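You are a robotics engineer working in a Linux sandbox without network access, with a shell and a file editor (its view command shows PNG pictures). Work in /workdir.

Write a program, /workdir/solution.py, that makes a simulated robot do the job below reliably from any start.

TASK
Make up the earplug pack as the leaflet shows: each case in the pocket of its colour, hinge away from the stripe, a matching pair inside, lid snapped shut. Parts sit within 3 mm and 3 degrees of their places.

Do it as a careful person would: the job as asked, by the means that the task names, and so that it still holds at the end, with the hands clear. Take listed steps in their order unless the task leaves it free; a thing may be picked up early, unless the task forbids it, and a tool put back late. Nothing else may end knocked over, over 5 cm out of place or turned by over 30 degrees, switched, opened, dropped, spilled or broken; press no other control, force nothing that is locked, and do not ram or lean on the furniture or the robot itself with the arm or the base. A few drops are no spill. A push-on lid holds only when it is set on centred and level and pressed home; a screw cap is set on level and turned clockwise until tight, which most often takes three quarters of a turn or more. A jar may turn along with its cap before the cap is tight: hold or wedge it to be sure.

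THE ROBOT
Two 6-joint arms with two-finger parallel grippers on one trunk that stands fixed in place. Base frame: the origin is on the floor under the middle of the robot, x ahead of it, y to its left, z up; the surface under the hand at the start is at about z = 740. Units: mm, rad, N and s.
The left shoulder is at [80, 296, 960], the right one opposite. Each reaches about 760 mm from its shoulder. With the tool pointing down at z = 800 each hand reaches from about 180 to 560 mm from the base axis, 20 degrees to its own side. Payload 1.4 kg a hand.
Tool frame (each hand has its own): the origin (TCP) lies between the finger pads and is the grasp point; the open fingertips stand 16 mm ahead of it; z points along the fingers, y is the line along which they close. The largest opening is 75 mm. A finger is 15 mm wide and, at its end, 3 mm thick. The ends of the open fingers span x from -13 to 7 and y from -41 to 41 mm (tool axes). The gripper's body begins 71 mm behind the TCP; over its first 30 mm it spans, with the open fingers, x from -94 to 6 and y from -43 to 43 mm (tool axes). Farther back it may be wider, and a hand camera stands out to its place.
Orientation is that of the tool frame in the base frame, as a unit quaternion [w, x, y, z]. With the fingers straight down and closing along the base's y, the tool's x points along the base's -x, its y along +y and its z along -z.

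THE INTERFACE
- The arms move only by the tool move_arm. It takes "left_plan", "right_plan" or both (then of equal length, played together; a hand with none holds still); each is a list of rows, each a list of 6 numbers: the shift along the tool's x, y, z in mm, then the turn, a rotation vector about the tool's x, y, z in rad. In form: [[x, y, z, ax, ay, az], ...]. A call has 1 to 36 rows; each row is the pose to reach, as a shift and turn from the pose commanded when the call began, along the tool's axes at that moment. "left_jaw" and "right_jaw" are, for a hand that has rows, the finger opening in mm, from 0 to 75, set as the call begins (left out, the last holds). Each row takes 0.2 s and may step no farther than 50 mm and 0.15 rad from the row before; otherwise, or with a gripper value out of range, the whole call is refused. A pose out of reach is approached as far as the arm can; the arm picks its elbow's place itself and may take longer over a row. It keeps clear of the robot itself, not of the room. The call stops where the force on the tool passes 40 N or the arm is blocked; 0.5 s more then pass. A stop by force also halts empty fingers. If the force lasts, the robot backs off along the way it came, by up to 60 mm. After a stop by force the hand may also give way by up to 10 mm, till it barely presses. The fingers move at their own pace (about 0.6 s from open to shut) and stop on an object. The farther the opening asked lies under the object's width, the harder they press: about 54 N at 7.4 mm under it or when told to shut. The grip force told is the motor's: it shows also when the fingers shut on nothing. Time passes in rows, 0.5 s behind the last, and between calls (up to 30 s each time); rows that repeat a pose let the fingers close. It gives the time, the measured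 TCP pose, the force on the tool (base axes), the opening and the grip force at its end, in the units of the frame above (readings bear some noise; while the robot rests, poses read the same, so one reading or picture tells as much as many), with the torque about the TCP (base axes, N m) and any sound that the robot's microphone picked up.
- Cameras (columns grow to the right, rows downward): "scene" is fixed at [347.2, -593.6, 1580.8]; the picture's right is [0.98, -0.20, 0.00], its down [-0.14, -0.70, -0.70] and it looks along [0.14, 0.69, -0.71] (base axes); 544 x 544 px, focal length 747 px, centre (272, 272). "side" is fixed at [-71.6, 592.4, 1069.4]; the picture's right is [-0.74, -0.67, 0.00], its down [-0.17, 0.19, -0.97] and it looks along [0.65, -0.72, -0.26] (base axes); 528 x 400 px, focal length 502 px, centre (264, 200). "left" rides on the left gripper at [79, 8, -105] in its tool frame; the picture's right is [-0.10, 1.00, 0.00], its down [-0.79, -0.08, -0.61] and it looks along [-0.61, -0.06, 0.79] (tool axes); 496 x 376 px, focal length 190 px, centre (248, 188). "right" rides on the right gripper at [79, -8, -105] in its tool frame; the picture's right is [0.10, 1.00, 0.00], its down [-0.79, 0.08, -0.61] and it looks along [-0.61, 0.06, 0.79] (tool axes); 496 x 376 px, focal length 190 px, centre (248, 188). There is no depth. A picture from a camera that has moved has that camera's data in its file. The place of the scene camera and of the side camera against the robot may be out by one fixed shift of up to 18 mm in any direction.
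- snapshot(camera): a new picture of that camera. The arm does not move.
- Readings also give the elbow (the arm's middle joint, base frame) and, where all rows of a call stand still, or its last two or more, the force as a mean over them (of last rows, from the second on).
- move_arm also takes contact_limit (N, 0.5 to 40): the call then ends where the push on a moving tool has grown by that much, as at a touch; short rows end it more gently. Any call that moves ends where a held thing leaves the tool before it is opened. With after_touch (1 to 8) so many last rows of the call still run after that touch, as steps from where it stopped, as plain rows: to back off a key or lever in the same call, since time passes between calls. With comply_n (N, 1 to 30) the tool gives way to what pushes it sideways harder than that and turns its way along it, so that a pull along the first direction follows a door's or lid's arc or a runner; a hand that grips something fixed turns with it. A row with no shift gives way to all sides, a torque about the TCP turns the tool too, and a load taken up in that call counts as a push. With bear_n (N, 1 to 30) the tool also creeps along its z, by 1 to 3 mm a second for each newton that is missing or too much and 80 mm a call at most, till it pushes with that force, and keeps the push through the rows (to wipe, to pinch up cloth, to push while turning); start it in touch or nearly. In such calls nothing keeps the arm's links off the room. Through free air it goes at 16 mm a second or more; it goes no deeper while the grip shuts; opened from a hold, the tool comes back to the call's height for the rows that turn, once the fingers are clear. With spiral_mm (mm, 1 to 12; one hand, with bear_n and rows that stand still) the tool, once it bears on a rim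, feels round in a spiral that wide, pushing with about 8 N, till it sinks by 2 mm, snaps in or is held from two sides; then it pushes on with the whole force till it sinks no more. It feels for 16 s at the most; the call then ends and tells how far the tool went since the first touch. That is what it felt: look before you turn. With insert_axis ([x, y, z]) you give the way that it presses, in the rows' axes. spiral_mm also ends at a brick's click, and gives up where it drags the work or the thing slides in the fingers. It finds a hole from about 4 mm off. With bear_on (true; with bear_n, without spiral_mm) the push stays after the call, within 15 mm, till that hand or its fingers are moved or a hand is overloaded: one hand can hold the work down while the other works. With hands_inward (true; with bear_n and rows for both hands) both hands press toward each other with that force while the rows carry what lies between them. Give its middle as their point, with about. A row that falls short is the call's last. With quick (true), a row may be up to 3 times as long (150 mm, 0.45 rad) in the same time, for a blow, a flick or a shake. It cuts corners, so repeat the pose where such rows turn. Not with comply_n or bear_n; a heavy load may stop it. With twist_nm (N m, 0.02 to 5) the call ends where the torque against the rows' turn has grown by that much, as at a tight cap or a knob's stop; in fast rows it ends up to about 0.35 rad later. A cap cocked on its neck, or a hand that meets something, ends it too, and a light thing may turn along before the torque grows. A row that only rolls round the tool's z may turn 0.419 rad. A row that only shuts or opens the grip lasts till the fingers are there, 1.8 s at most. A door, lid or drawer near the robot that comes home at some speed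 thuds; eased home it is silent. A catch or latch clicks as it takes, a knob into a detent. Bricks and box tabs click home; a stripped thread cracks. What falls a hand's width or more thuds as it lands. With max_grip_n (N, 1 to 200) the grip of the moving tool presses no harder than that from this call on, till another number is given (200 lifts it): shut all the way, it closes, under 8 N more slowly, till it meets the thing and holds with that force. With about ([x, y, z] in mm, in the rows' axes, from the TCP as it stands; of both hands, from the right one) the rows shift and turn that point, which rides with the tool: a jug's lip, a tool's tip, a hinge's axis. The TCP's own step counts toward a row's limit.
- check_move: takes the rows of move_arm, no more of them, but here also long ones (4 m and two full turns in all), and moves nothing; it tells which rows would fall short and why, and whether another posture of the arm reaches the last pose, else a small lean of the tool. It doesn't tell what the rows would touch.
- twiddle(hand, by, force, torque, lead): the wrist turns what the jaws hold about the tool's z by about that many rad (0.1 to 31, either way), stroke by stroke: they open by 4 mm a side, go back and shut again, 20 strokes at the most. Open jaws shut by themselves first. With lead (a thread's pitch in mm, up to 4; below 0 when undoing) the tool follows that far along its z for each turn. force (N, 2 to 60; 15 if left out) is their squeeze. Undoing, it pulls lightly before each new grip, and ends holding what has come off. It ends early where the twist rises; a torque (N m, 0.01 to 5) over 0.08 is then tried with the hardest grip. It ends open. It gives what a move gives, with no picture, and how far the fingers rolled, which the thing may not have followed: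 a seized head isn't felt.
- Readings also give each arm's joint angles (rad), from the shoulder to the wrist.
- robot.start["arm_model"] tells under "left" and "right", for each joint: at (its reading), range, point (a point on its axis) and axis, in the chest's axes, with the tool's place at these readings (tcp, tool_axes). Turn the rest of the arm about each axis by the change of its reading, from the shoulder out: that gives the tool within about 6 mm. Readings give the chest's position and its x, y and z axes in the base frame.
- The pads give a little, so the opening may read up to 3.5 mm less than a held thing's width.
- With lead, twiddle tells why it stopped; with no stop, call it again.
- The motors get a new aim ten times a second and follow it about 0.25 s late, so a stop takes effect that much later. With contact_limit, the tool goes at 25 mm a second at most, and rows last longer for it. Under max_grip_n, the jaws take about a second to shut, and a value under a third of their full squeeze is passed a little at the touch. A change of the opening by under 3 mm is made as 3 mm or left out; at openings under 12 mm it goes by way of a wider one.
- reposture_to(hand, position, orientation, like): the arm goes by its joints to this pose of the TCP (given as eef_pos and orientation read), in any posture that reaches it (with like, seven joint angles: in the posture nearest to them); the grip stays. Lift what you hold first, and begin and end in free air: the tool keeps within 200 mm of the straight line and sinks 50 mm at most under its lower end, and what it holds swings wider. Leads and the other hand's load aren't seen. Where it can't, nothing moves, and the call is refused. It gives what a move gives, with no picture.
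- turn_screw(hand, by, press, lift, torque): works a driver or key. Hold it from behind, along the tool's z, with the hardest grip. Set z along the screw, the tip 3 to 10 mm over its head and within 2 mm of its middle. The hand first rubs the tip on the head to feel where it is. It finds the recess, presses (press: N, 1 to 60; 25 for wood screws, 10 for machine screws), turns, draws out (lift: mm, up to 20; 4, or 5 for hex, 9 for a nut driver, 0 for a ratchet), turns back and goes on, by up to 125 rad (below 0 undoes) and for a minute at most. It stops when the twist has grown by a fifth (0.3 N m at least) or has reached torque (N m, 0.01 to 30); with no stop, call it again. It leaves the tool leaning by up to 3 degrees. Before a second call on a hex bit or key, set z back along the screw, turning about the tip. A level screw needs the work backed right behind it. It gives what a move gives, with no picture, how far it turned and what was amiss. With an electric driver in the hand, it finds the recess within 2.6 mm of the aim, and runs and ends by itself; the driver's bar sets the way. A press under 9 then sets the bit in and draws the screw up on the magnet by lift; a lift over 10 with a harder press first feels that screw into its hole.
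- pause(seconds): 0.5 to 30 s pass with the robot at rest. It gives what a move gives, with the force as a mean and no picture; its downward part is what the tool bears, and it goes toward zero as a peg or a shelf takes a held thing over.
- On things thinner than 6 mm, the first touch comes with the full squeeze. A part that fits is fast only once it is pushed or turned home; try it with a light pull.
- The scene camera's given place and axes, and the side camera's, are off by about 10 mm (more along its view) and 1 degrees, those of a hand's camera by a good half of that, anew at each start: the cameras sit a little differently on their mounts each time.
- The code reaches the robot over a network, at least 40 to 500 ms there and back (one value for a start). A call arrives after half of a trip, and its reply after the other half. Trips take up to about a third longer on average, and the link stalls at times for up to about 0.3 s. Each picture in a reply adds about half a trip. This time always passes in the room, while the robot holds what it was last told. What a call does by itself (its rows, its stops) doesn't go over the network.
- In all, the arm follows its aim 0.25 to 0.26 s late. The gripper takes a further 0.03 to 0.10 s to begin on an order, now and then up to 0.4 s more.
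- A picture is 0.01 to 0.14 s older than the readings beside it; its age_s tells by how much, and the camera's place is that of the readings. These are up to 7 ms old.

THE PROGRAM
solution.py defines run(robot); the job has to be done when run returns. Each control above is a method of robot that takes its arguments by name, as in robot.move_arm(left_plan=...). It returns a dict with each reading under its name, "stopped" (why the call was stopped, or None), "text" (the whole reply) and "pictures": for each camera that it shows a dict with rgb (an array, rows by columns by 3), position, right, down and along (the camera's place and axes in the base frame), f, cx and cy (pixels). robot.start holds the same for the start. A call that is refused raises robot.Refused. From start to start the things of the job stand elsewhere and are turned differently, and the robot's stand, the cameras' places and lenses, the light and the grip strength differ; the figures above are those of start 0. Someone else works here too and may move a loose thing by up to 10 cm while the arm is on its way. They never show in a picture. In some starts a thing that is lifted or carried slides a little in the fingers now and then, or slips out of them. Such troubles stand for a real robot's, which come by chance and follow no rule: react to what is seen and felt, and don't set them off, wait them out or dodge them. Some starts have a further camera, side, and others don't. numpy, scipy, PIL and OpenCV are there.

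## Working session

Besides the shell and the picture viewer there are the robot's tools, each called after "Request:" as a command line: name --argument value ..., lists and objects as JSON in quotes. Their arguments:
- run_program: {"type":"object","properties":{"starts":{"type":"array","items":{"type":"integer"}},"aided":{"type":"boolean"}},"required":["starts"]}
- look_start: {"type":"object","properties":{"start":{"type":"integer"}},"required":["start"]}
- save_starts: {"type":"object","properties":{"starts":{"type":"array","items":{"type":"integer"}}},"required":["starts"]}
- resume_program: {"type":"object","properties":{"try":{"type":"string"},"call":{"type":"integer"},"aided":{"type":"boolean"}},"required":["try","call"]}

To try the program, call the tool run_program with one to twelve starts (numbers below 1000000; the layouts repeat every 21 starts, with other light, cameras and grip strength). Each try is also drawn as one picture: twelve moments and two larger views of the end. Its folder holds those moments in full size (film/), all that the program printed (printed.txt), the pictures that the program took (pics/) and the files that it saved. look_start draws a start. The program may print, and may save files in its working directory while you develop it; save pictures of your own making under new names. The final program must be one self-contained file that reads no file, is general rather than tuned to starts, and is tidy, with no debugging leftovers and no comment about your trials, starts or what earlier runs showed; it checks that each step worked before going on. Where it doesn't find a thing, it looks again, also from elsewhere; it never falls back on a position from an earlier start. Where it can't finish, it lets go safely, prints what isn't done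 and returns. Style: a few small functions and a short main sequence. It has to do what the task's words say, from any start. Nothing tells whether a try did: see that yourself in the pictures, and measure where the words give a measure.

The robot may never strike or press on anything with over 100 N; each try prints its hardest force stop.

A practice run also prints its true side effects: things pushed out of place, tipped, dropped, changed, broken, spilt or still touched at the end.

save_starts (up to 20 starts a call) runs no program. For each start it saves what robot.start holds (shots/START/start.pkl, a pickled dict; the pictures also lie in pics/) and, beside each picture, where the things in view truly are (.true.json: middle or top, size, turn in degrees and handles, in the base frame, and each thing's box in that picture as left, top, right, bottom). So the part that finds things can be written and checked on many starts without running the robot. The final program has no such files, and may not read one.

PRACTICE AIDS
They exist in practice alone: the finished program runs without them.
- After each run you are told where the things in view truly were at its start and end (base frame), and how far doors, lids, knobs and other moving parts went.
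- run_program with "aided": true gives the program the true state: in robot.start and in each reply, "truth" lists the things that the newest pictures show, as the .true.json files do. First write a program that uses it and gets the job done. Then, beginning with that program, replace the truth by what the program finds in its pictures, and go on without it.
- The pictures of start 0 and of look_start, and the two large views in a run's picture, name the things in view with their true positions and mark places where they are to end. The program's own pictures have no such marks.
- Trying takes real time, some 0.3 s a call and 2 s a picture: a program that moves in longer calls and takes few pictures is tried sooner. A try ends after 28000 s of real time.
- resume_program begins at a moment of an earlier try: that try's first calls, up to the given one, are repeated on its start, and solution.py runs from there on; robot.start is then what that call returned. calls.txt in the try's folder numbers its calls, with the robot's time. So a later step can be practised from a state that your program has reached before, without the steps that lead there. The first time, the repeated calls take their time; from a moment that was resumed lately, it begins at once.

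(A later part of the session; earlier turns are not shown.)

```bash
cd /workdir && python t67.py 046; cat hooks.py
```

```text
1061 0 z16.9 r 0.2 (-1  7.5  0) (-3 -3.5  0) | = | ( 0  6.5  0) (-1 -4.5  1) c [-1.   1.5] [0.  0.5] 
1061 1 z17.3 r-0.0 (-3 10.5  0) (-1 -8.5  1 r45) | = | (-2  9.5  0) ( 0 -3.5  0) c [-1.   0.5] [ 0.  -0.5] BAD
1061 2 z16.5 r 0.2 (-2  7.5  0) (-3 -3.5  0) | = | (-2  7.5  1) (-3 -4.5  1) c [-2.   1.5] [-2.   1.5] 
1061 3 z16.8 r 0.1 (-2  6.5  0) (-1 -4.5  0) | = | ( 0  7.5  2) ( 1 -8.5  0 r45) c [-1.   0.5] [0.  1.5] BAD
1062 0 z16.9 r-0.1 (-2  8.5 -1 r45) ( 0 -5.5 -1) | = | ( 0  2.5  0) ( 0 -9.5  0 r33) c [-1.  -0.5] [-1.  -0.5] BAD
1062 1 z15.9 r 0.3 (-2  6.5  0) (-2 -5.5 -1) | = | (-1  4.5  3) (-1 -10.5  0 r45) c [-1.   0.5] [ 0.  -0.5] BAD
1062 2 z16.5 r 0.1 (-1  6.5  0) (-1 -4.5  0) | = | (-1  6.5  0) (-2 -5.5  0) c [-1.   0.5] [-2.   0.5] 
1062 3 z15.3 r-0.2 (-3  5.5  1) (-1 -5.5  0) | = | (-3  5.5  2) (-2 -6.5  2) c [-1.   0.5] [-1.  -0.5] 
1063 0 z17.3 r 0.0 (-3  5.5 -1) (-3 -6.5  0) | = | (-1  9.5  0 r45) (-2 -7.5  1) c [-2.   0.5] [ 0.  -0.5] BAD
1063 1 z17.1 r 0.2 (-3  6.5  0) (-2 -5.5 -1) | = | (-1  5.5  2) (-1 -10.5  0 r45) c [-2.   0.5] [ 0.  -0.5] BAD
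1063 2 z15.8 r-0.4 (-2  5.5  0) (-2 -6.5  1) | = | (-3  5.5 -1) (-3 -7.5  2) c [0.  0.5] [-2.   0.5] 
1063 3 z17.0 r-0.0 ( 0  5.5  0) (-2 -5.5 -1) | = | ( 1 10.5  0 r45) (-1 -6.5  2) c [-1.   0.5] [0.  0.5] BAD
1064 0 z15.9 r 0.3 (-1  5.5  0) (-2 -5.5  0) | (-1  5.5  0) (-2 -6.5  2) | (-1  5.5 -2) (-2 -6.5  5) c [-1.  -0.5] [-1.  -0.5] BAD
1064 1 z16.4 r 0.1 (-1  5.5  0) (-2 -6.5  0) | (-1  5.5  1) (-2 -6.5  2) | (-1  5.5  4) (-3 -6.5  4) c [-1.  -0.5] [-1.  -0.5] BAD
1064 2 z16.5 r-0.4 ( 0  6.5  0) (-1 -5.5  0) | = | ( 0  6.5  1) (-1 -5.5  3) c [-1.   0.5] [-1.   0.5] 
1064 3 z16.5 r-0.3 (-2  5.5  0) (-1 -6.5 -1) | = | (-1  6.5  2) ( 0 -5.5  3) c [-1.  -0.5] [-1.   0.5] 
1065 0 z16.4 r 0.0 (-1  5.5  1) (-1 -5.5 -1) | = | (-1  4.5  2) ( 0 -7.5  1) c [0.  0.5] [ 0.  -1.5] 
1065 1 z16.6 r 0.2 (-3  5.5  0) (-2 -5.5  0) | (-2  5.5  0) (-2 -5.5  0) | (-1  5.5  3) (-1 -6.5  4) c [-1.   0.5] [ 0.  -0.5] BAD
1065 2 z17.0 r 0.0 (-2  5.5  0 r45) (-1 -6.5  0 r45) | = | (-2  4.5 -1 r45) ( 0 -7.5 -1 r45) c [ 0.  -0.5] [ 0.  -1.5] 
1065 3 z16.1 r 0.1 (-2  6.5  0) (-2 -5.5  0) | = | (-2  5.5  4) (-2 -9.5  1 r45) c [-2.  -0.5] [-2.  -0.5] BAD
1066 0 z15.7 r 0.5 (-1  5.5  0) (-2 -5.5  0) | = | (-1  5.5  0) (-2 -6.5  0) c [-1.  -0.5] [-1.  -0.5] 
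1066 1 z16.7 r 0.0 (-1  5.5  0) (-2 -5.5  0) | = | (-1  9.5  0 r45) (-2 -6.5  1) c [0.  0.5] [0.  0.5] 
1066 2 z15.4 r 0.4 (-2  6.5 -1) (-2 -4.5 -1) | = | (-4  6.5  0) (-5 -5.5  0) c [ 1.  -0.5] [-2.  -0.5] BAD
1066 3 z16.0 r-0.2 (-2  5.5  1) (-1 -5.5  1) | = | (-4  6.5  1) (-4 -9.5  0 r45) c [ 1.  -0.5] [-1.   0.5] BAD
1067 0 z16.8 r 0.1 (-1  5.5  0) (-2 -6.5  1) | = | (-1  4.5  1) (-3 -7.5  2) c [0.  0.5] [-1.  -0.5] 
1067 1 z16.9 r 0.4 (-2  6.5  0) (-2 -5.5  0) | = | (-1  5.5  0) (-1 -6.5  2) c [-2.   0.5] [ 0.  -0.5] 
1067 2 z16.2 r-0.0 (-4  6.5  0) (-3 -5.5  0) | = | (-4  6.5  2) (-3 -9.5  1 r45) c [-2.  -0.5] [-2.  -0.5] 
1067 3 z15.9 r-0.1 (-1  6.5  0) (-3 -4.5  0) | = | (-1  6.5  0) (-2 -4.5  0) c [-1.   0.5] [0.  1.5] 
1068 0 z17.0 r-0.1 (-1  5.5  0) (-3 -5.5  0) | = | (-1  4.5  0) (-2 -6.5  1) c [-1.   0.5] [ 0.  -0.5] 
1068 1 z17.0 r-0.1 (-3  6.5  2) (-3 -5.5  1) | = | (-1  5.5  2) (-1 -6.5  0) c [-2.  -0.5] [ 0.  -1.5] 
1068 2 z16.4 r 0.0 (-1  5.5  0) (-3 -5.5  0) | = | ( 0  4.5  1) (-2 -7.5  2) c [-2.   0.5] [ 0.  -0.5] 
1068 3 z16.8 r-0.2 (-1  4.5  0) (-2 -6.5  0) | = | (-1  4.5  1) (-3 -7.5  1) c [-2.  -1.5] [-2.  -1.5] 
1069 0 z16.5 r 0.2 (-3  6.5  1) (-1 -4.5  0) | = | (-1  5.5  1) ( 0 -5.5  0) c [-1.   0.5] [ 0.  -0.5] 
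1069 1 z17.1 r 0.1 (-3  5.5 -1) (-4 -7.5 -2) | = | (-1  5.5 -1) (-2 -7.5 -2) c [-1.  -0.5] [ 0.  -0.5] 
1069 2 z15.7 r 0.1 (-3  6.5  0) (-3 -5.5  0) | = | (-2  5.5  1) (-2 -6.5  4) c [-1.   0.5] [-1.  -0.5] BAD
1069 3 z16.8 r-0.3 (-3  5.5  0) (-2 -7.5  0) | = | (-3  6.5  1) (-2 -5.5  4) c [ 0.  -0.5] [0.  1.5] BAD
1070 0 z17.1 r 0.1 (-1  6.5 -2) (-3 -5.5  0) | = | ( 0  5.5  0) (-2 -6.5  1) c [-1.   0.5] [-1.  -0.5] 
1070 1 z16.4 r 0.3 (-3  6.5  0) (-2 -5.5  0) | = | (-1  4.5 -1) (-1 -6.5 -1) c [-2.   0.5] [ 0.  -0.5] 
1070 2 z16.3 r-0.2 (-2  6.5  0) (-3 -4.5 -1) | = | (-2  5.5  4) (-4 -9.5  0 r45) c [-1.   0.5] [-2.   0.5] BAD
1070 3 z17.0 r 0.3 (-2  5.5  0) (-2 -6.5  0) | = | ( 0  6.5  0) (-1 -5.5 -1) c [-2.   0.5] [0.  0.5] 
release x -2.0±0.9 y [ 6.17 -5.62] [1.01 0.98] yaw -0.1±0.6 rolled 4 case [-1.02  0.17 -0.03] [0.79 0.61 0.42]
before lids x -1.9±0.9 y [ 6.17 -5.65] [1.01 0.99] yaw 0.0±0.7 rolled 4 case [-1.02  0.17 -0.03] [0.79 0.61 0.42]
end x -1.5±1.2 y [ 6.   -6.92] [1.57 1.66] yaw 1.0±1.5 rolled 13 case [-0.68 -0.15  0.  ] [0.79 0.79 0.  ]


# ---------------------------------------------------------------- development hooks
import pickle, time, traceback, os
np.set_printoptions(precision=1, suppress=True, linewidth=220)
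_LOG, _F, _T = [], open("log.txt", "w"), {"n": 0, "truth": None, "calls": 0}
def note(*a): print(*a, file=_F, flush=True)
def _ps(T):
    return f"({T[0,3]:.1f},{T[1,3]:.1f},{T[2,3]:.1f}|r{np.degrees(np.arcsin(T[2,1])):.1f} p{np.degrees(np.arctan2(-T[2,0],abs(T[2,2]))):.1f} y{np.degrees(yaw_of(T)):.1f})"
def _d(e): return f"{e[:3]}{np.degrees(e[3:])}"
_play = Arm.play
def play(self, commands, opening=None, **o):
    q0, t0 = self.joints, self.tips
    try: _play(self, commands, opening, **o)
    finally:
        r = self.reading
        _LOG.append(dict(side=self.side, q0=q0, q=self.joints, cmd=np.array(commands), tips=self.tips, n=_T["calls"], f=r[self.side + "_force"], m=r[self.side + "_wrist_torque"], w=self.opening, text=r["text"][-300:]))
        extra = {k: v for k, v in r.items() if not k.startswith(("left", "right", "chest")) and k not in ("text", "pictures", "clock", "truth", "arm_model") and v}
        note(f" {_T['calls']:3d} {self.side[0]} {len(commands)}r {_ps(self.tips)} dq{((commands[-1]-q0)*1e3).round().astype(int)} miss{((commands[-1]-self.joints)*1e3).round().astype(int)} w{self.opening:.1f} F{np.array(r[self.side+'_force']).round().astype(int)}", extra or "")
Arm.play = play
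class _Robot:
    def __init__(s, r): s.r, s.start, s.Refused = r, r.start, r.Refused
    def __getattr__(s, name):
        def call(**k):
            out = getattr(s.r, name)(**k); _T["calls"] += 1
            if name == "snapshot": _T["truth"] = out.get("truth")
            if name == "pause": note(f" {_T['calls']:3d} pause", out.get("heard") or "")
            return out
        return call
_snap = Arm.snapshot
def snapshot(self):
    v = _snap(self); v.n = _T["calls"]; _T["creep"] = np.linalg.norm(apply(v.camera, self.tool_from_camera) - self.reading[self.side + "_eef_pos"]); return v
Arm.snapshot = snapshot
_fc = fit_camera
def fit_camera(view, tray, root, doubt):
    out = _fc(view, tray, root, doubt); _T["cam"] = f"sh {out[1]:.2f} chi {np.linalg.norm(out[0][:6]):.1f} tray{tray[:2,3]}"; return out
_look = Arm.look
def look(self, *a, **k):
    before = self.tips
    try: v = _look(self, *a, **k)
    except Trouble: note("     look failed", _T.get("cam")); raise
    note(f" {_T['calls']:3d} look {_ps(self.tips)} jump{(self.tips-before)[:3,3]} {_T['cam']} c{_T['creep']:.1f}")
    _LOG.append(dict(look=_T["calls"], side=self.side, camera=v.camera, mount=self.mount, w=self.opening, q=self.joints, tips=self.tips, truth=_T["truth"], clutter=[(t.kind, t.colour, t.pose, t.lid) for t in self.scene.known()], tray=self.scene.tray))
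    return v
Arm.look = look
_ft = fit_thing
def _true(t):
    T = [u for u in (_T["truth"] or {}) if isinstance(u, dict) and u["name"].endswith("plug" if t.kind == "pair" else t.kind)] if not isinstance(_T["truth"], dict) else []
    B = [u for u in (_T["truth"] or []) if u["name"] == "earplug board"]
    if B: _T["board"] = np.array(B[0]["centre"])
    if not T or "board" not in _T: return ""
    T = sorted(T, key=lambda u: np.linalg.norm(u["centre"] - _T["board"] - t.pose[:3, 3])); u = T[0]
    if t.kind == "pair": return "TRUE " + " ".join(f"{u['centre'] - _T['board']} t{u['tilt']} y{u['yaw'] + 90:.0f}" for u in T[:2])
    return f"TRUE {u['centre'] - _T['board'] - [0, 0, 5.2 * (t.kind == 'case')]} t{u['tilt']} y{u['yaw'] + 90:.0f}"
def fit_thing(views, thing, spread):
    t, share = _ft(views, thing, spread); view = views[-1]
    if not _T.get("quiet"):
        note(f"       {t} {_ps(t.pose)} d{(t.pose-thing.pose)[:3,3]} lid {np.degrees(t.lid):.0f} sh {share:.2f} ov {overlap(view, t):.2f}", _true(t))
        _LOG.append(dict(fit=getattr(view, "n", 0), camera=view.camera, thing=(t.kind, t.colour, t.pose, t.lid, False, False, False, t.spots), was=thing.pose))
    return t, share
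_st = candidates
def candidates(*a):
    _T["quiet"] = True; out = _st(*a); _T["quiet"] = False
    for t, m in sorted(out, key=lambda f: -f[1])[:1] + sorted((f for f in out if f[0].on_lid), key=lambda f: -f[1])[:1]: note(f"       spot {t} {_ps(t.pose)} {m:.2f}", "ON LID" if t.on_lid else "")
    return out
def _trace(name):
    f = globals().get(name)
    def g(*a, **k):
        note(name.upper(), *[getattr(x, "side", None) or (_ps(x) if isinstance(x, np.ndarray) and x.shape == (4, 4) else str(x)) for x in a if isinstance(x, (Arm, Thing, str, np.ndarray))])
        try: return f(*a, **k)
        except Trouble as e:
            if not hasattr(e, "told"): note("TROUBLE in", name, e); e.told = 1
            raise
    g.nm = name
    if f: globals()[name] = g
for _n in "pick put pair_up let_go rock_back set_down search plan_lid inspect survey seat_case fill_case shut_case confirm_case".split(): _trace(_n)
def tr(arm, case, tag):
    T = _T["truth"]
    if not T or "board" not in _T: return
    b = _T["board"]
    lid = [u for u in T if u["name"] == case.colour + " case lid"]
    cs = [u for u in T if u["name"] == "tinted case"]
    c = min(cs, key=lambda u: np.linalg.norm(u["centre"] - b - case.pose[:3, 3]))
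    t = ([u for u in T if u["name"] == "pack tray"] + [dict(centre=b, yaw=-90)])[0]
    ps = [u for u in T if u["name"] == "silicone plug" and np.abs(np.subtract(u["centre"], c["centre"])).max() < 25]
    f = (inverse(case.pose) @ arm.tips)[:3, 3]
    note("  TR", tag, case.colour, "f", f, "lid", lid[0]["now"] if lid else None, "case", c["centre"] - b, c["yaw"] + 90, c["tilt"], "tray", (t["centre"] - b)[:2], t["yaw"] + 90, *[f"P{np.subtract(u['centre'], c['centre'])}{u['yaw'] + 90:.0f},{u['tilt']}" for u in ps])
    return lid[0]["now"] if lid else None, c["tilt"], c["centre"][2] - b[2]
def checkpoint(arms):
    state = [{k: v for k, v in vars(a).items() if k not in ("robot", "scene", "chain")} for a in arms]
    sc = arms[0].scene
    pickle.dump((state, [vars(a.chain) for a in arms], [vars(t) for t in sc.things], sc.pocket_ys, sc.tray), open(f"state{_T['calls']}.pkl", "wb"))
    note("CHECKPOINT", _T["calls"])
def restore(robot, path):
    state, chains, things, ys, tray = pickle.load(open(path, "rb"))
    scene = Scene(); scene.pocket_ys, scene.tray = ys, tray; arms = []
    for t, v in zip(scene.things, things): vars(t).update(v)
    for s, c in zip(state, chains):
        a = Arm.__new__(Arm); vars(a).update(s); a.robot, a.scene, a.chain = robot, scene, Chain.__new__(Chain); vars(a.chain).update(c); arms.append(a)
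    return arms
_fm = fit_mount
def fit_mount(*a):
    out = _fm(*a); note("  mount share", round(out[1], 2), _d(difference(out[0], a[0]))); return out
_pi = plugs_in
def plugs_in(*a):
    out = _pi(*a); note("  PLUGS", np.array(out)); return out
_at = attempt
def attempt(step, arms, subject, *a):
    out = _at(step, arms, subject, *a)
    if isinstance(subject, str):
        tr(arms[0], arms[0].scene.cases[subject], getattr(step, "nm", "")); checkpoint(arms)
    return out
_run = run
def run(robot):
    try: _run(_Robot(robot))
    except Exception: note(traceback.format_exc()); print(traceback.format_exc()[-300:])
    finally: pickle.dump(_LOG, open("log.pkl", "wb"))
```

```bash
cd /workdir && cat p3_view.py p4_find.py
```

```text
# ---------------------------------------------------------------- pictures and outline fitting

TINTS = {"red": (3.0, 1.5), "yellow": (-1.5, -3.0), "green": (-3.5, -2.0), "blue": (-1.5, 2.5)}


def ramp(value, low, high):
    return np.clip((value - low) / (high - low), 0, 1)


class View:
    """A picture, its camera's pose, and how much each pixel looks like each material."""

    def __init__(self, picture, gains=1.0):
        self.rgb = (picture["rgb"] * gains).astype(np.float32)
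        self.focal = picture["f"]
        self.centre = np.array([picture["cx"], picture["cy"]]) - 0.5
        axes = np.column_stack([picture[name] for name in ("right", "down", "along")])
        self.camera = pose(picture["position"], Rotation.from_matrix(axes).as_matrix())
        self.hidden = np.zeros(self.rgb.shape[:2], np.uint8)
        soft = cv2.GaussianBlur(self.rgb, (0, 0), 0.7) + 3
        warm, cold = np.log(soft[..., 0] / soft[..., 1]), np.log(soft[..., 2] / soft[..., 1])
        light = soft.max(axis=2)
        lit = ramp(light, 10, 18)
        self.looks = {
            "red": ramp(warm, 0.6, 0.9) * ramp(cold, -1.3, -1.0) * lit,
            "yellow": ramp(cold, -0.8, -1.15) * ramp(warm, -0.1, 0.1) * ramp(warm, 0.85, 0.65) * lit,
            "green": ramp(warm, -0.1, -0.45) * ramp(warm + cold, -0.62, -0.9) * ramp(cold, 0.0, -0.2) * lit,
            "blue": ramp(cold, -0.05, 0.25) * ramp(warm, 0.1, -0.1) * lit,
            "wood": ramp(warm - cold, 0.37, 0.55) * ramp(warm, 0.0, 0.12) * ramp(warm, 0.7, 0.55)
            * ramp(cold, -1.1, -0.85) * ramp(light, 20, 45),
            "white": ramp(np.hypot(warm - 0.09, cold + 0.12), 0.31, 0.17) * ramp(light, 35, 80),
            "dark": ramp(light, 85, 50),
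            "light": 2.5 * np.log(light),
        }
        self.looks["paint"] = np.max([self.looks[colour] for colour in COLOURS], axis=0)
        for colour, (by_warm, by_cold) in TINTS.items():
            self.looks[colour + " tint"] = by_warm * warm + by_cold * cold

    def project(self, points):
        """Pixels of points given in the camera's frame."""
        return self.centre + self.focal * points[..., :2] / np.maximum(points[..., 2:], 5.0)

    def pixels(self, points):
        return self.project(apply(inverse(self.camera), points))

    def on_plane(self, pixels, height):
        """Where the rays of these pixels meet a level plane."""
        rays = np.insert((np.asarray(pixels) - self.centre) / self.focal, 2, 1.0, axis=-1)
        rays = rays @ self.camera[:3, :3].T
        return self.camera[:3, 3] + rays * (height - self.camera[2, 3]) / np.minimum(rays[..., 2:], -1e-3)

    def shows(self, pixels):
        return sample(1 - self.hidden, pixels, cv2.INTER_NEAREST) > 0

    def cover(self, mask, points, margin):
        """Marks the outline of a convex body (camera frame) in a mask."""
        hull = np.round(cv2.convexHull(self.project(points).astype(np.float32))).astype(np.int32)
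        cv2.fillConvexPoly(mask, hull, 1)
        if margin:
            cv2.polylines(mask, [hull], True, 1, 2 * margin)


def sample(image, pixels, how=cv2.INTER_LINEAR):
    spots = np.asarray(pixels, np.float32)
    values = cv2.remap(image, spots.reshape(len(spots), -1, 2), None, how)
    return values.reshape(spots.shape[:-1] + image.shape[2:])


def edge_points(view, corners, edges, spacing=3.0):
    """Spreads points over edges (pairs of corner numbers, the inside on their right in the picture).

    Gives each point's edge and its share of the way along it."""
    first, last = corners[edges[:, 0]], corners[edges[:, 1]]
    counts = np.ceil(np.linalg.norm(view.project(last) - view.project(first), axis=1) / spacing)
    counts = np.clip(counts, 1, 40).astype(int)
    which = np.repeat(np.arange(len(edges)), counts)
    rank = np.arange(len(which)) - np.repeat(np.cumsum(counts) - counts, counts)
    ahead = np.minimum(first[which, 2], last[which, 2]) > 15
    return which[ahead], ((rank + 0.5) / counts[which])[ahead]


def find_edges(view, pixels, normals, inside, reach):
    """Seeks, along each normal, the edge at which the given material ends: its offset and trust."""
    steps = np.arange(-2 * reach - 6, 2 * reach + 7) / 2
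    spots = pixels[:, None] + steps[:, None] * normals[:, None]
    along = 0.8 * normals[:, None, ::-1] * [1, -1]
    colour = sum(sample(view.rgb, spots + k * along) for k in (-1, 0, 1)) / 3
    look = np.zeros(spots.shape[:2])
    for name in set(inside):
        look[inside == name] = sample(view.looks[name], spots[inside == name])
    count = len(steps) - 12

    def at(values, *shifts):
        return sum(values[:, 6 + k:6 + k + count] for k in shifts) / len(shifts)

    within, beyond = at(colour, -3, -4), at(colour, 3, 4)
    change = at(colour, 1, 2) - at(colour, -1, -2)
    strength = np.linalg.norm(change / (within + beyond + 24), axis=2)
    pale = np.isin(inside, ("wood", "white"))[:, None]
    darker = ramp(within.sum(axis=2) / (beyond.sum(axis=2) + 1), 1.3, 1.9) * pale
    ends = at(look, -3, -4, -5) - at(look, 3, 4, 5) * (1 - darker)
    seen = view.shows(spots)
    score = ends * np.sqrt(ramp(strength, 0.03, np.where(pale, 0.25, 0.5))) * (at(seen * 1.0, -4, 0, 4) == 1)
    best = np.argmax(score * (1 - 0.4 * (steps[6:-6] / reach) ** 2), axis=1)
    rows = np.arange(len(pixels))[:, None]
    near = colour[rows, best[:, None] + np.arange(2, 11)]
    span = near[:, -2:].mean(axis=1) - near[:, :2].mean(axis=1)
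    slope = np.maximum(np.einsum("nkc,nc->nk", np.diff(near, axis=1), span), 0) ** 2 + 1e-9
    fine = slope @ (np.arange(8) - 3.5) / slope.sum(axis=1) / 2
    return steps[6:-6][best] + fine, ramp(score[rows[:, 0], best], 0.12, 0.5)


class Outline:
    """Points on the edges that a model shows in a view."""

    def __init__(self, view, corners, edges, inside, keep=None):
        which, share = edge_points(view, corners, edges)
        self.view, self.edges, self.share, self.inside = view, edges[which], share[:, None], inside[which]
        self.pixels = self.place(corners)
        ends = view.project(corners[self.edges])
        way = ends[:, 1] - ends[:, 0]
        self.normals = way[:, ::-1] * [1, -1] / (np.linalg.norm(way, axis=1, keepdims=True) + 1e-9)
        if len(which):
            good = view.shows(self.pixels) & (keep(self.pixels, which) if keep else True)
            for name in ("edges", "share", "inside", "pixels", "normals"):
                setattr(self, name, getattr(self, name)[good])

    def place(self, corners):
        return self.view.project(corners[self.edges[:, 0]] * (1 - self.share) + corners[self.edges[:, 1]] * self.share)

    def best_shift(self, reach):
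        """The shift in the picture that best brings the outline onto its materials' borders."""
        steps = np.arange(-reach, reach + 1, 2.0)
        shifts = np.stack(np.meshgrid(steps, steps), axis=-1).reshape(-1, 2)
        score = np.zeros(len(shifts))
        for name in set(self.inside) - {"light"}:
            chosen = np.flatnonzero(self.inside == name)[::2]
            spots, out = self.pixels[chosen] + shifts[:, None], 2.5 * self.normals[chosen]
            look = self.view.looks[name.split()[0]]
            gain = (sample(look, spots - out) - sample(look, spots + out)) * self.view.shows(spots + out)
            score += gain.sum(axis=1) * (2 if name == "paint" else 1)
        return shifts[np.argmax(score * (1 - 0.1 * (shifts ** 2).sum(axis=1) / reach ** 2))]


def fit(models, spread, reaches, search=0):
    """Fits numbers to the outlines seen. A model is (view, corners(numbers), outline(corners)).

    The numbers start at zero and are held there by their spread. Gives them, the share of the
    outline that was found, and their remaining covariance."""
    spread = np.asarray(spread, float)
    numbers, share, information = np.zeros(len(spread)), 0.0, np.diag(spread ** -2.0)
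    for reach in ([None] if search else []) + list(reaches):
        slopes, gaps, trusts, worths = [], [], [], []
        for view, corners, outline_of in models:
            outline = outline_of(corners(numbers))
            if len(outline.pixels) < 4:
                continue
            if reach is None:
                gap, trust = outline.normals @ outline.best_shift(search), np.ones(len(outline.pixels))
            else:
                gap, trust = find_edges(view, outline.pixels, outline.normals, outline.inside, reach)
            moved = [outline.place(corners(numbers + nudge)) - outline.pixels for nudge in np.diag(spread * 0.01)]
            slopes.append(np.einsum("knc,nc->nk", moved, outline.normals) / (spread * 0.01))
            gaps.append(gap), trusts.append(trust)
            worths.append(np.where(outline.inside == "light", 6.0 if (reach or 9) < 5 else 0.0, 1.0))
        if not gaps:
            return numbers, 0.0, np.diag(spread ** 2)
        slope, gap, trust = np.vstack(slopes), np.concatenate(gaps), np.concatenate(trusts)
        change, scale = np.zeros(len(spread)), max(0.4, (reach or 20) / 4)
        for widen in (4, 2, 1, 1):
            miss = gap - slope @ change
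            weight = trust * np.concatenate(worths) / (1 + (miss / (widen * scale)) ** 2) ** 2 / (2 * scale) ** 2
            information = slope.T * weight @ slope + np.diag(spread ** -2.0)
            change = np.linalg.solve(information, slope.T * weight @ gap - numbers / spread ** 2)
        numbers = numbers + change
        share = float(np.mean((trust > 0.3) & (np.abs(gap - slope @ change) < 1.0)))
    return numbers, share, np.linalg.inv(information)


def hull_edges(view, corners, numbers):
    hull = numbers[cv2.convexHull(view.project(corners[numbers]).astype(np.float32), returnPoints=False)[:, 0]]
    return np.column_stack([hull, np.roll(hull, -1)])


def body_outline(view, corners, parts, material, lines=()):
    """The outline of a body made of convex parts (lists of corner numbers), and its light borders."""
    hulls = [hull_edges(view, corners, part) for part in parts]
    owner = np.concatenate([np.full(len(hull), k) for k, hull in enumerate(hulls)] + [np.full(len(lines), -1)])

    def outermost(pixels, which):
        good = np.ones(len(pixels), bool)
        for k, part in enumerate(parts if len(parts) > 1 else []):
            mask = np.zeros_like(view.hidden)
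            view.cover(mask, corners[part], 2)
            good &= np.isin(owner[which], (k, -1)) | (sample(mask, pixels, cv2.INTER_NEAREST) == 0)
        return good

    return Outline(view, corners, np.vstack(hulls + list(lines)), np.where(owner < 0, "light", material), outermost)


# ---------------------------------------------------------------- finding things in a picture

GOOD_MATCH, CLEAR_MATCH = 0.57, 0.7
WOOD_HUE = np.array([1.31, 1.0, 0.63])


def hide_hand(view, mount, opening):
    to_camera = inverse(mount)
    for part in both_fingers(FINGER[2:-1], opening) + both_fingers(FINGER_ROOT, opening) + (PALM,):
        view.cover(view.hidden, apply(to_camera, part), 1)


def with_things_hidden(view, things):
    result = copy(view)
    result.hidden = np.max([view.hidden] + [silhouette(view, thing, 1) for thing in things], axis=0)
    return result


def fit_mount(mount, shots):
    """Corrects the camera's pose on the hand by the fingers, seen in (view, opening) shots."""
    steps = np.column_stack([np.arange(len(FINGER) - 1), np.arange(1, len(FINGER))])
    edges = np.vstack([steps, steps + len(FINGER)])

    def model(view, opening):
        fingers = np.vstack(both_fingers(FINGER, opening))
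        return (view, lambda numbers: apply(inverse(mount @ step_pose(numbers)), fingers),
                lambda corners: Outline(view, corners, edges, np.full(len(edges), "dark")))

    numbers, share, _ = fit([model(*shot) for shot in shots], [5, 5, 8, 0.008, 0.008, 0.008], [8, 6, 4, 3, 2], 20)
    return mount @ step_pose(numbers), share


def board_pattern(x, y):
    """How much wood, and how much paint, speaks for the board at these points of its frame."""
    def within(centre_x, centre_y, half):
        return (np.abs(x - centre_x) < half[0]) & (np.abs(y - centre_y) < half[1])

    wood = 2.0 * within(0, 0, BOARD_HALF) - within(0, 0, BOARD_HALF + 30) - 4.0 * within(TRAY_X, 0, TRAY_HALF)
    paint = sum(6.0 * within(STRIPE_X, pocket_y, (9, 20)) for pocket_y in POCKET_YS)
    return wood, paint


def rough_board_pose(view):
    """Where the board lies in the frame that the view's camera is given in."""
    cell = 5.0
    xs, ys = np.arange(0, 1000, cell), np.arange(-750, 750, cell)
    points = np.stack(np.meshgrid(xs, ys, [BOARD_HEIGHT], indexing="ij"), axis=-1)[:, :, 0]
    pixels = view.pixels(points)
    seen = view.shows(pixels) & (apply(inverse(view.camera), points)[..., 2] > 50)
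    maps = [(2 * sample(view.looks["wood"], pixels) - 1) * seen, sample(view.looks["paint"], pixels) * seen]
    x, y = np.meshgrid(np.arange(-54, 55) * cell, np.arange(-70, 71) * cell, indexing="ij")
    found = []
    for yaw in np.radians(np.arange(-30, 31, 3)):
        pattern = board_pattern(x * np.cos(yaw) + y * np.sin(yaw), y * np.cos(yaw) - x * np.sin(yaw))
        score = sum(cv2.matchTemplate(layer, weights.astype(np.float32), cv2.TM_CCORR) for layer, weights in zip(maps, pattern))
        row, column = np.unravel_index(np.argmax(score), score.shape)
        found.append((score.max(), xs[row + 54], ys[column + 70], yaw))
    _, x, y, yaw = max(found)
    return flat_pose(x, y, BOARD_HEIGHT, yaw)


def white_balance(view):
    """The gains that give the board's wood its usual hue in a view that is placed on the board."""
    pixels = view.pixels([(x, y, 0) for x in (-100, -45, -30, -15, 95) for y in range(-260, 261, 8)])
    wood = np.median(sample(view.rgb, pixels)[view.shows(pixels)], axis=0)
    return np.clip(WOOD_HUE * wood[1] / wood, 0.8, 1.25)


def tray_step(numbers):
    return flat_pose(numbers[0], numbers[1], 0, numbers[2])


def fit_camera(view, tray, root, doubt):
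    """Fits six numbers for the camera (root makes a step of them) and three for the tray's shift."""
    def corners_for(numbers):
        corners = FIXTURE.copy()
        corners[TRAY_PART] = apply(tray @ tray_step(numbers[6:]), corners[TRAY_PART])
        return apply(inverse(view.camera @ step_pose(root @ numbers[:6])), corners)

    def outline_of(corners):
        stands = [hull_edges(view, corners, part)[:, ::-1] for part in STAND_PARTS if corners[part, 2].min() > 20]
        edges = np.vstack([FIXTURE_EDGES] + stands)
        return Outline(view, corners, edges, np.append(FIXTURE_INSIDE, ["wood"] * (len(edges) - len(FIXTURE_EDGES))))

    reaches = [reach for reach in (14, 10, 8, 6) if reach < 2 * doubt] + [5, 3, 2]
    return fit([(view, corners_for, outline_of)], [1] * 6 + [0.3, 0.3, 0.002], reaches, 30 if doubt > 6 else 0)


def silhouette(view, thing, margin):
    mask, corners = np.zeros_like(view.hidden), apply(inverse(view.camera) @ thing.pose, thing.corners())
    for part in thing.parts() if corners[:, 2].min() > 20 else []:
        view.cover(mask, corners[part], margin)
< truncated lines 294-323 >
...ot(x, y)
        lines = CASE_LINES[:3 if thing.lid > 2 else 2 if thing.lid > 1.2 else 0] if from_front else []
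        return (view, lambda numbers: apply(start @ step_pose(numbers), thing.corners(numbers[6])),
                lambda corners: body_outline(view, corners, thing.parts(), thing.colour + " tint", lines))

    numbers, share, _ = fit([model(view) for view in views], np.maximum(spread, 1e-4), [4, 3, 2])
    return replace(thing, pose=thing.pose @ step_pose(numbers), lid=thing.lid + numbers[6]), share


def rest_height(kind, x, y):
    """The height of the origin of a thing that lies at this place."""
    lift = 0.0 if kind == "case" else PLUG_RADIUS
    to_pocket = max(abs(x - POCKET_X), min(abs(y - pocket_y) for pocket_y in POCKET_YS))
    if kind == "plug" and np.all(np.abs(STANDS - [x, y]) < [10, 8], axis=1).any():
        return PLUG_ON_STAND
    if to_pocket < (2.5 if kind == "case" else 14):
        return POCKET_FLOOR + (0 if kind == "case" else CASE_FLOOR + lift)
    if np.all(np.abs([x - TRAY_X, y]) < TRAY_HALF):
        return TRAY_TOP + lift
    return lift + (0.0 if np.all(np.abs([x, y]) < BOARD_HALF) else TABLE)


def on_stand(thing):
    centred = np.abs(STANDS - thing.pose[:2, 3]).max(axis=1).min() < 2.5
    return centred and thing.pose[2, 3] > STAND_TOP and abs(yaw_of(thing.pose)) < 0.3


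def fit_lying(view, thing):
    """Fits a thing that lies at rest. Gives it and how well it matches; the usual ways to lie count for more."""
    thing, share = fit_thing([view], thing, [6, 6, 0, 0, 0, 0.2, 0.005])
    return thing, (2 * share + overlap(view, thing)) / 3 + 0.12 * on_stand(thing) - 0.07 * thing.on_lid


def guesses(view, thing, pixel):
    """Ways in which a thing could lie so that the middle of its colour shows at a pixel."""
    middle = thing.corners().mean(axis=0)
    places = [(*STANDS[0],), (POCKET_X, POCKET_YS[0]), (STRIPE_X, 0), (-50, 0), (-200, 0)]
    for height, yaw in product({rest_height(thing.kind, *place) for place in places}, np.radians(np.arange(0, 360, 20))):
        x, y, _ = view.on_plane(pixel, height + middle[2]) - turn([0, 0, yaw]) @ middle
        guess = aligned(view, replace(thing, pose=flat_pose(x, y, height, yaw)))
        if rest_height(thing.kind, *guess.pose[:2, 3]) == height:
            yield guess


def candidates(view, thing):
    """All places where a view shows the like of a thing, each with how well it matches."""
    mask = (view.looks[thing.colour] > 0.4) & (view.hidden == 0)
    mask = cv2.morphologyEx(mask.astype(np.uint8), cv2.MORPH_CLOSE, np.ones((3, 3)))
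    _, _, sizes, middles = cv2.connectedComponentsWithStats(mask)
    smallest, largest = (700, 4000) if thing.kind == "case" else np.array([50, 520]) * len(thing.spots)
    found = []
    for size, pixel in zip(sizes[1:, cv2.CC_STAT_AREA], middles[1:]):
        point = view.on_plane(pixel, TRAY_TOP)
        area = size * (apply(inverse(view.camera), point)[2] / view.focal) ** 2
        on_stripe = abs(point[0] - STRIPE_X) < 4 and min(abs(point[1] - y) for y in POCKET_YS) < 6
        if smallest < area < largest and -220 < point[0] < 150 and abs(point[1] - view.camera[1, 3]) < 170 and not on_stripe:
            for on_lid in {False, thing.kind == "case" and thing.lid > 0}:
                ranked = sorted(guesses(view, replace(thing, on_lid=on_lid), pixel), key=lambda guess: -overlap(view, guess))
                found += [fit_lying(view, guess) for guess in ranked[:5]]
    return found


def sight(view, thing, scene):
    """Finds a thing in a view, at its last place or else anywhere. Tells whether it is there."""
    view = with_things_hidden(view, [other for other in scene.known(but=thing) if other.colour == thing.colour])
    best, match = (thing, 0.0) if thing.lost else fit_lying(view, thing)
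    if match < CLEAR_MATCH:
        best, match = max([(best, match)] + candidates(view, thing), key=lambda fitted: fitted[1])
    thing.lost = match < GOOD_MATCH
    if not thing.lost:
        thing.pose, thing.on_lid = best.pose, best.on_lid
    return not thing.lost


def stripes_in(view):
    """The pockets whose stripes a view shows, by colour."""
    found = {}
    for y, colour in product(POCKET_YS, COLOURS):
        pixels = view.pixels([(STRIPE_X, y + shift, TRAY_TOP) for shift in np.linspace(-12, 12, 9)])
        if np.mean(sample(view.looks[colour], pixels) * view.shows(pixels)) > 0.5:
            found[colour] = y
    return found


def plugs_in(view, pocket):
    """How far to the left of a case's middle each plug in it lies, told by the plug's dark grooves."""
    ys = np.arange(-15, 15.1, 0.5)
    spots = np.stack(np.meshgrid(np.arange(-9, 14, 0.5), ys, [CASE_FLOOR + 1.5 * PLUG_RADIUS], indexing="ij"), axis=-1)
    light = np.log(sample(view.rgb.max(axis=2), view.pixels(apply(pocket, spots[:, :, 0]))) + 3)
    grooves = cv2.morphologyEx(cv2.GaussianBlur(light, (0, 0), 1), cv2.MORPH_BLACKHAT, np.ones((11, 1)))
    score = np.convolve(grooves.mean(axis=0), np.ones(15) / 15, "same") * (np.abs(ys) < 12)
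    least, found = max(0.045, score.max() / 2.5), []
    while score.max() > least:
        found.append(ys[np.argmax(score)])
        score[np.abs(ys - found[-1]) < 10] = 0
    return found
```

```bash
cd /workdir
ls runs/047_start1071 | head -30; ls runs/046_start1061 | grep -v state; cat runs/046_start1061/printed.txt; sed -n 93,125p p4_find.py; cat t45.py
```

```text
calls.txt
film
film.png
log.pkl
log.txt
pics
printed.txt
solution.py
state119.pkl
state144.pkl
state228.pkl
state291.pkl
state356.pkl
state43.pkl
state461.pkl
state97.pkl
calls.txt
film
film.png
log.pkl
log.txt
pics
printed.txt
solution.py
The red case is done.
The yellow case is done.
The green case is done.
The blue case is done.
    for part in thing.parts() if corners[:, 2].min() > 20 else []:
        view.cover(mask, corners[part], margin)
    return mask


def overlap(view, thing):
    """The share of a thing's outline that its colour fills, less the share that spills round it."""
    inner, outer = (silhouette(view, thing, margin) > view.hidden for margin in (0, 4))
    look = view.looks[thing.colour]
    return float((2 * look[inner].sum() - look[outer].sum()) / max(inner.sum(), 30))


def aligned(view, thing):
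    """Shifts a thing to where its outline holds most of its colour."""
    inner, outer = (silhouette(view, thing, margin) for margin in (0, 4))
    x, y, width, height = cv2.boundingRect(outer)
    if not inner.any():
        return thing
    reach = max(width, height) // 3
    look = np.pad(view.looks[thing.colour] * (view.hidden == 0), reach)[y:y + height + 2 * reach, x:x + width + 2 * reach]
    weights = (2 * inner.astype(np.float32) - outer)[y:y + height, x:x + width]
    shift = np.subtract(cv2.minMaxLoc(cv2.matchTemplate(look, weights, cv2.TM_CCORR))[3], reach)
    middle = apply(thing.pose, thing.corners().mean(axis=0))
    return replace(thing, pose=shifted(thing.pose, view.on_plane(view.pixels(middle) + shift, middle[2]) - middle))


def fit_thing(views, thing, spread):
    """Fits a thing's pose and lid; spread tells how far each may be off. Gives it and its share."""
    def model(view):
        start = inverse(view.camera) @ thing.pose
        x, y, z = inverse(start)[:3, 3]
        from_front = thing.kind == "case" and not thing.on_lid and -x > abs(y) and z > 0.35 * np.hypot(x, y)
        lines = CASE_LINES[:3 if thing.lid > 2 else 2 if thing.lid > 1.2 else 0] if from_front else []
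"""end state of every run: cases, lids, plugs (from the last truths in log.pkl)"""
from show import *
def end(run):
    L=load(run);B=[np.array(u['centre']) for d in L for u in d.get('truth') or [] if u['name']=='earplug board'][0]
    out={}
    for d in L:
        T=d.get('truth') or []
        for c in [u for u in T if u['name']=='tinted case']:
            cb=np.array(c['centre'])-B
            if abs(cb[0]-35)>4 or abs(cb[1])>90: continue
            ps=sorted(((*np.subtract(u['centre'],c['centre'])[1::-1],u['yaw']-c['yaw'],u['tilt']) for u in T if u['name']=='silicone plug' and np.abs(np.subtract(u['centre'],c['centre'])[:2]).max()<15),reverse=True)
            if len(ps)==2: out[3-int(round((cb[1]+82.5)/55))]=ps
    return out
R=[end(f.split('/')[-2]) for f in sorted(glob.glob(f'runs/{sys.argv[1]}*/log.pkl'))]
for k in range(4):
  for j in range(2):
    A=np.array([r[k][j] for r in R if k in r]);g=np.abs(A[:,2])<15
    print(k,j,len(A),'y',np.median(A[:,0]),A[g,0].std().round(1),'x',np.median(A[:,1]),A[g,1].std().round(1),'yaw',A[:,2].astype(int))
```

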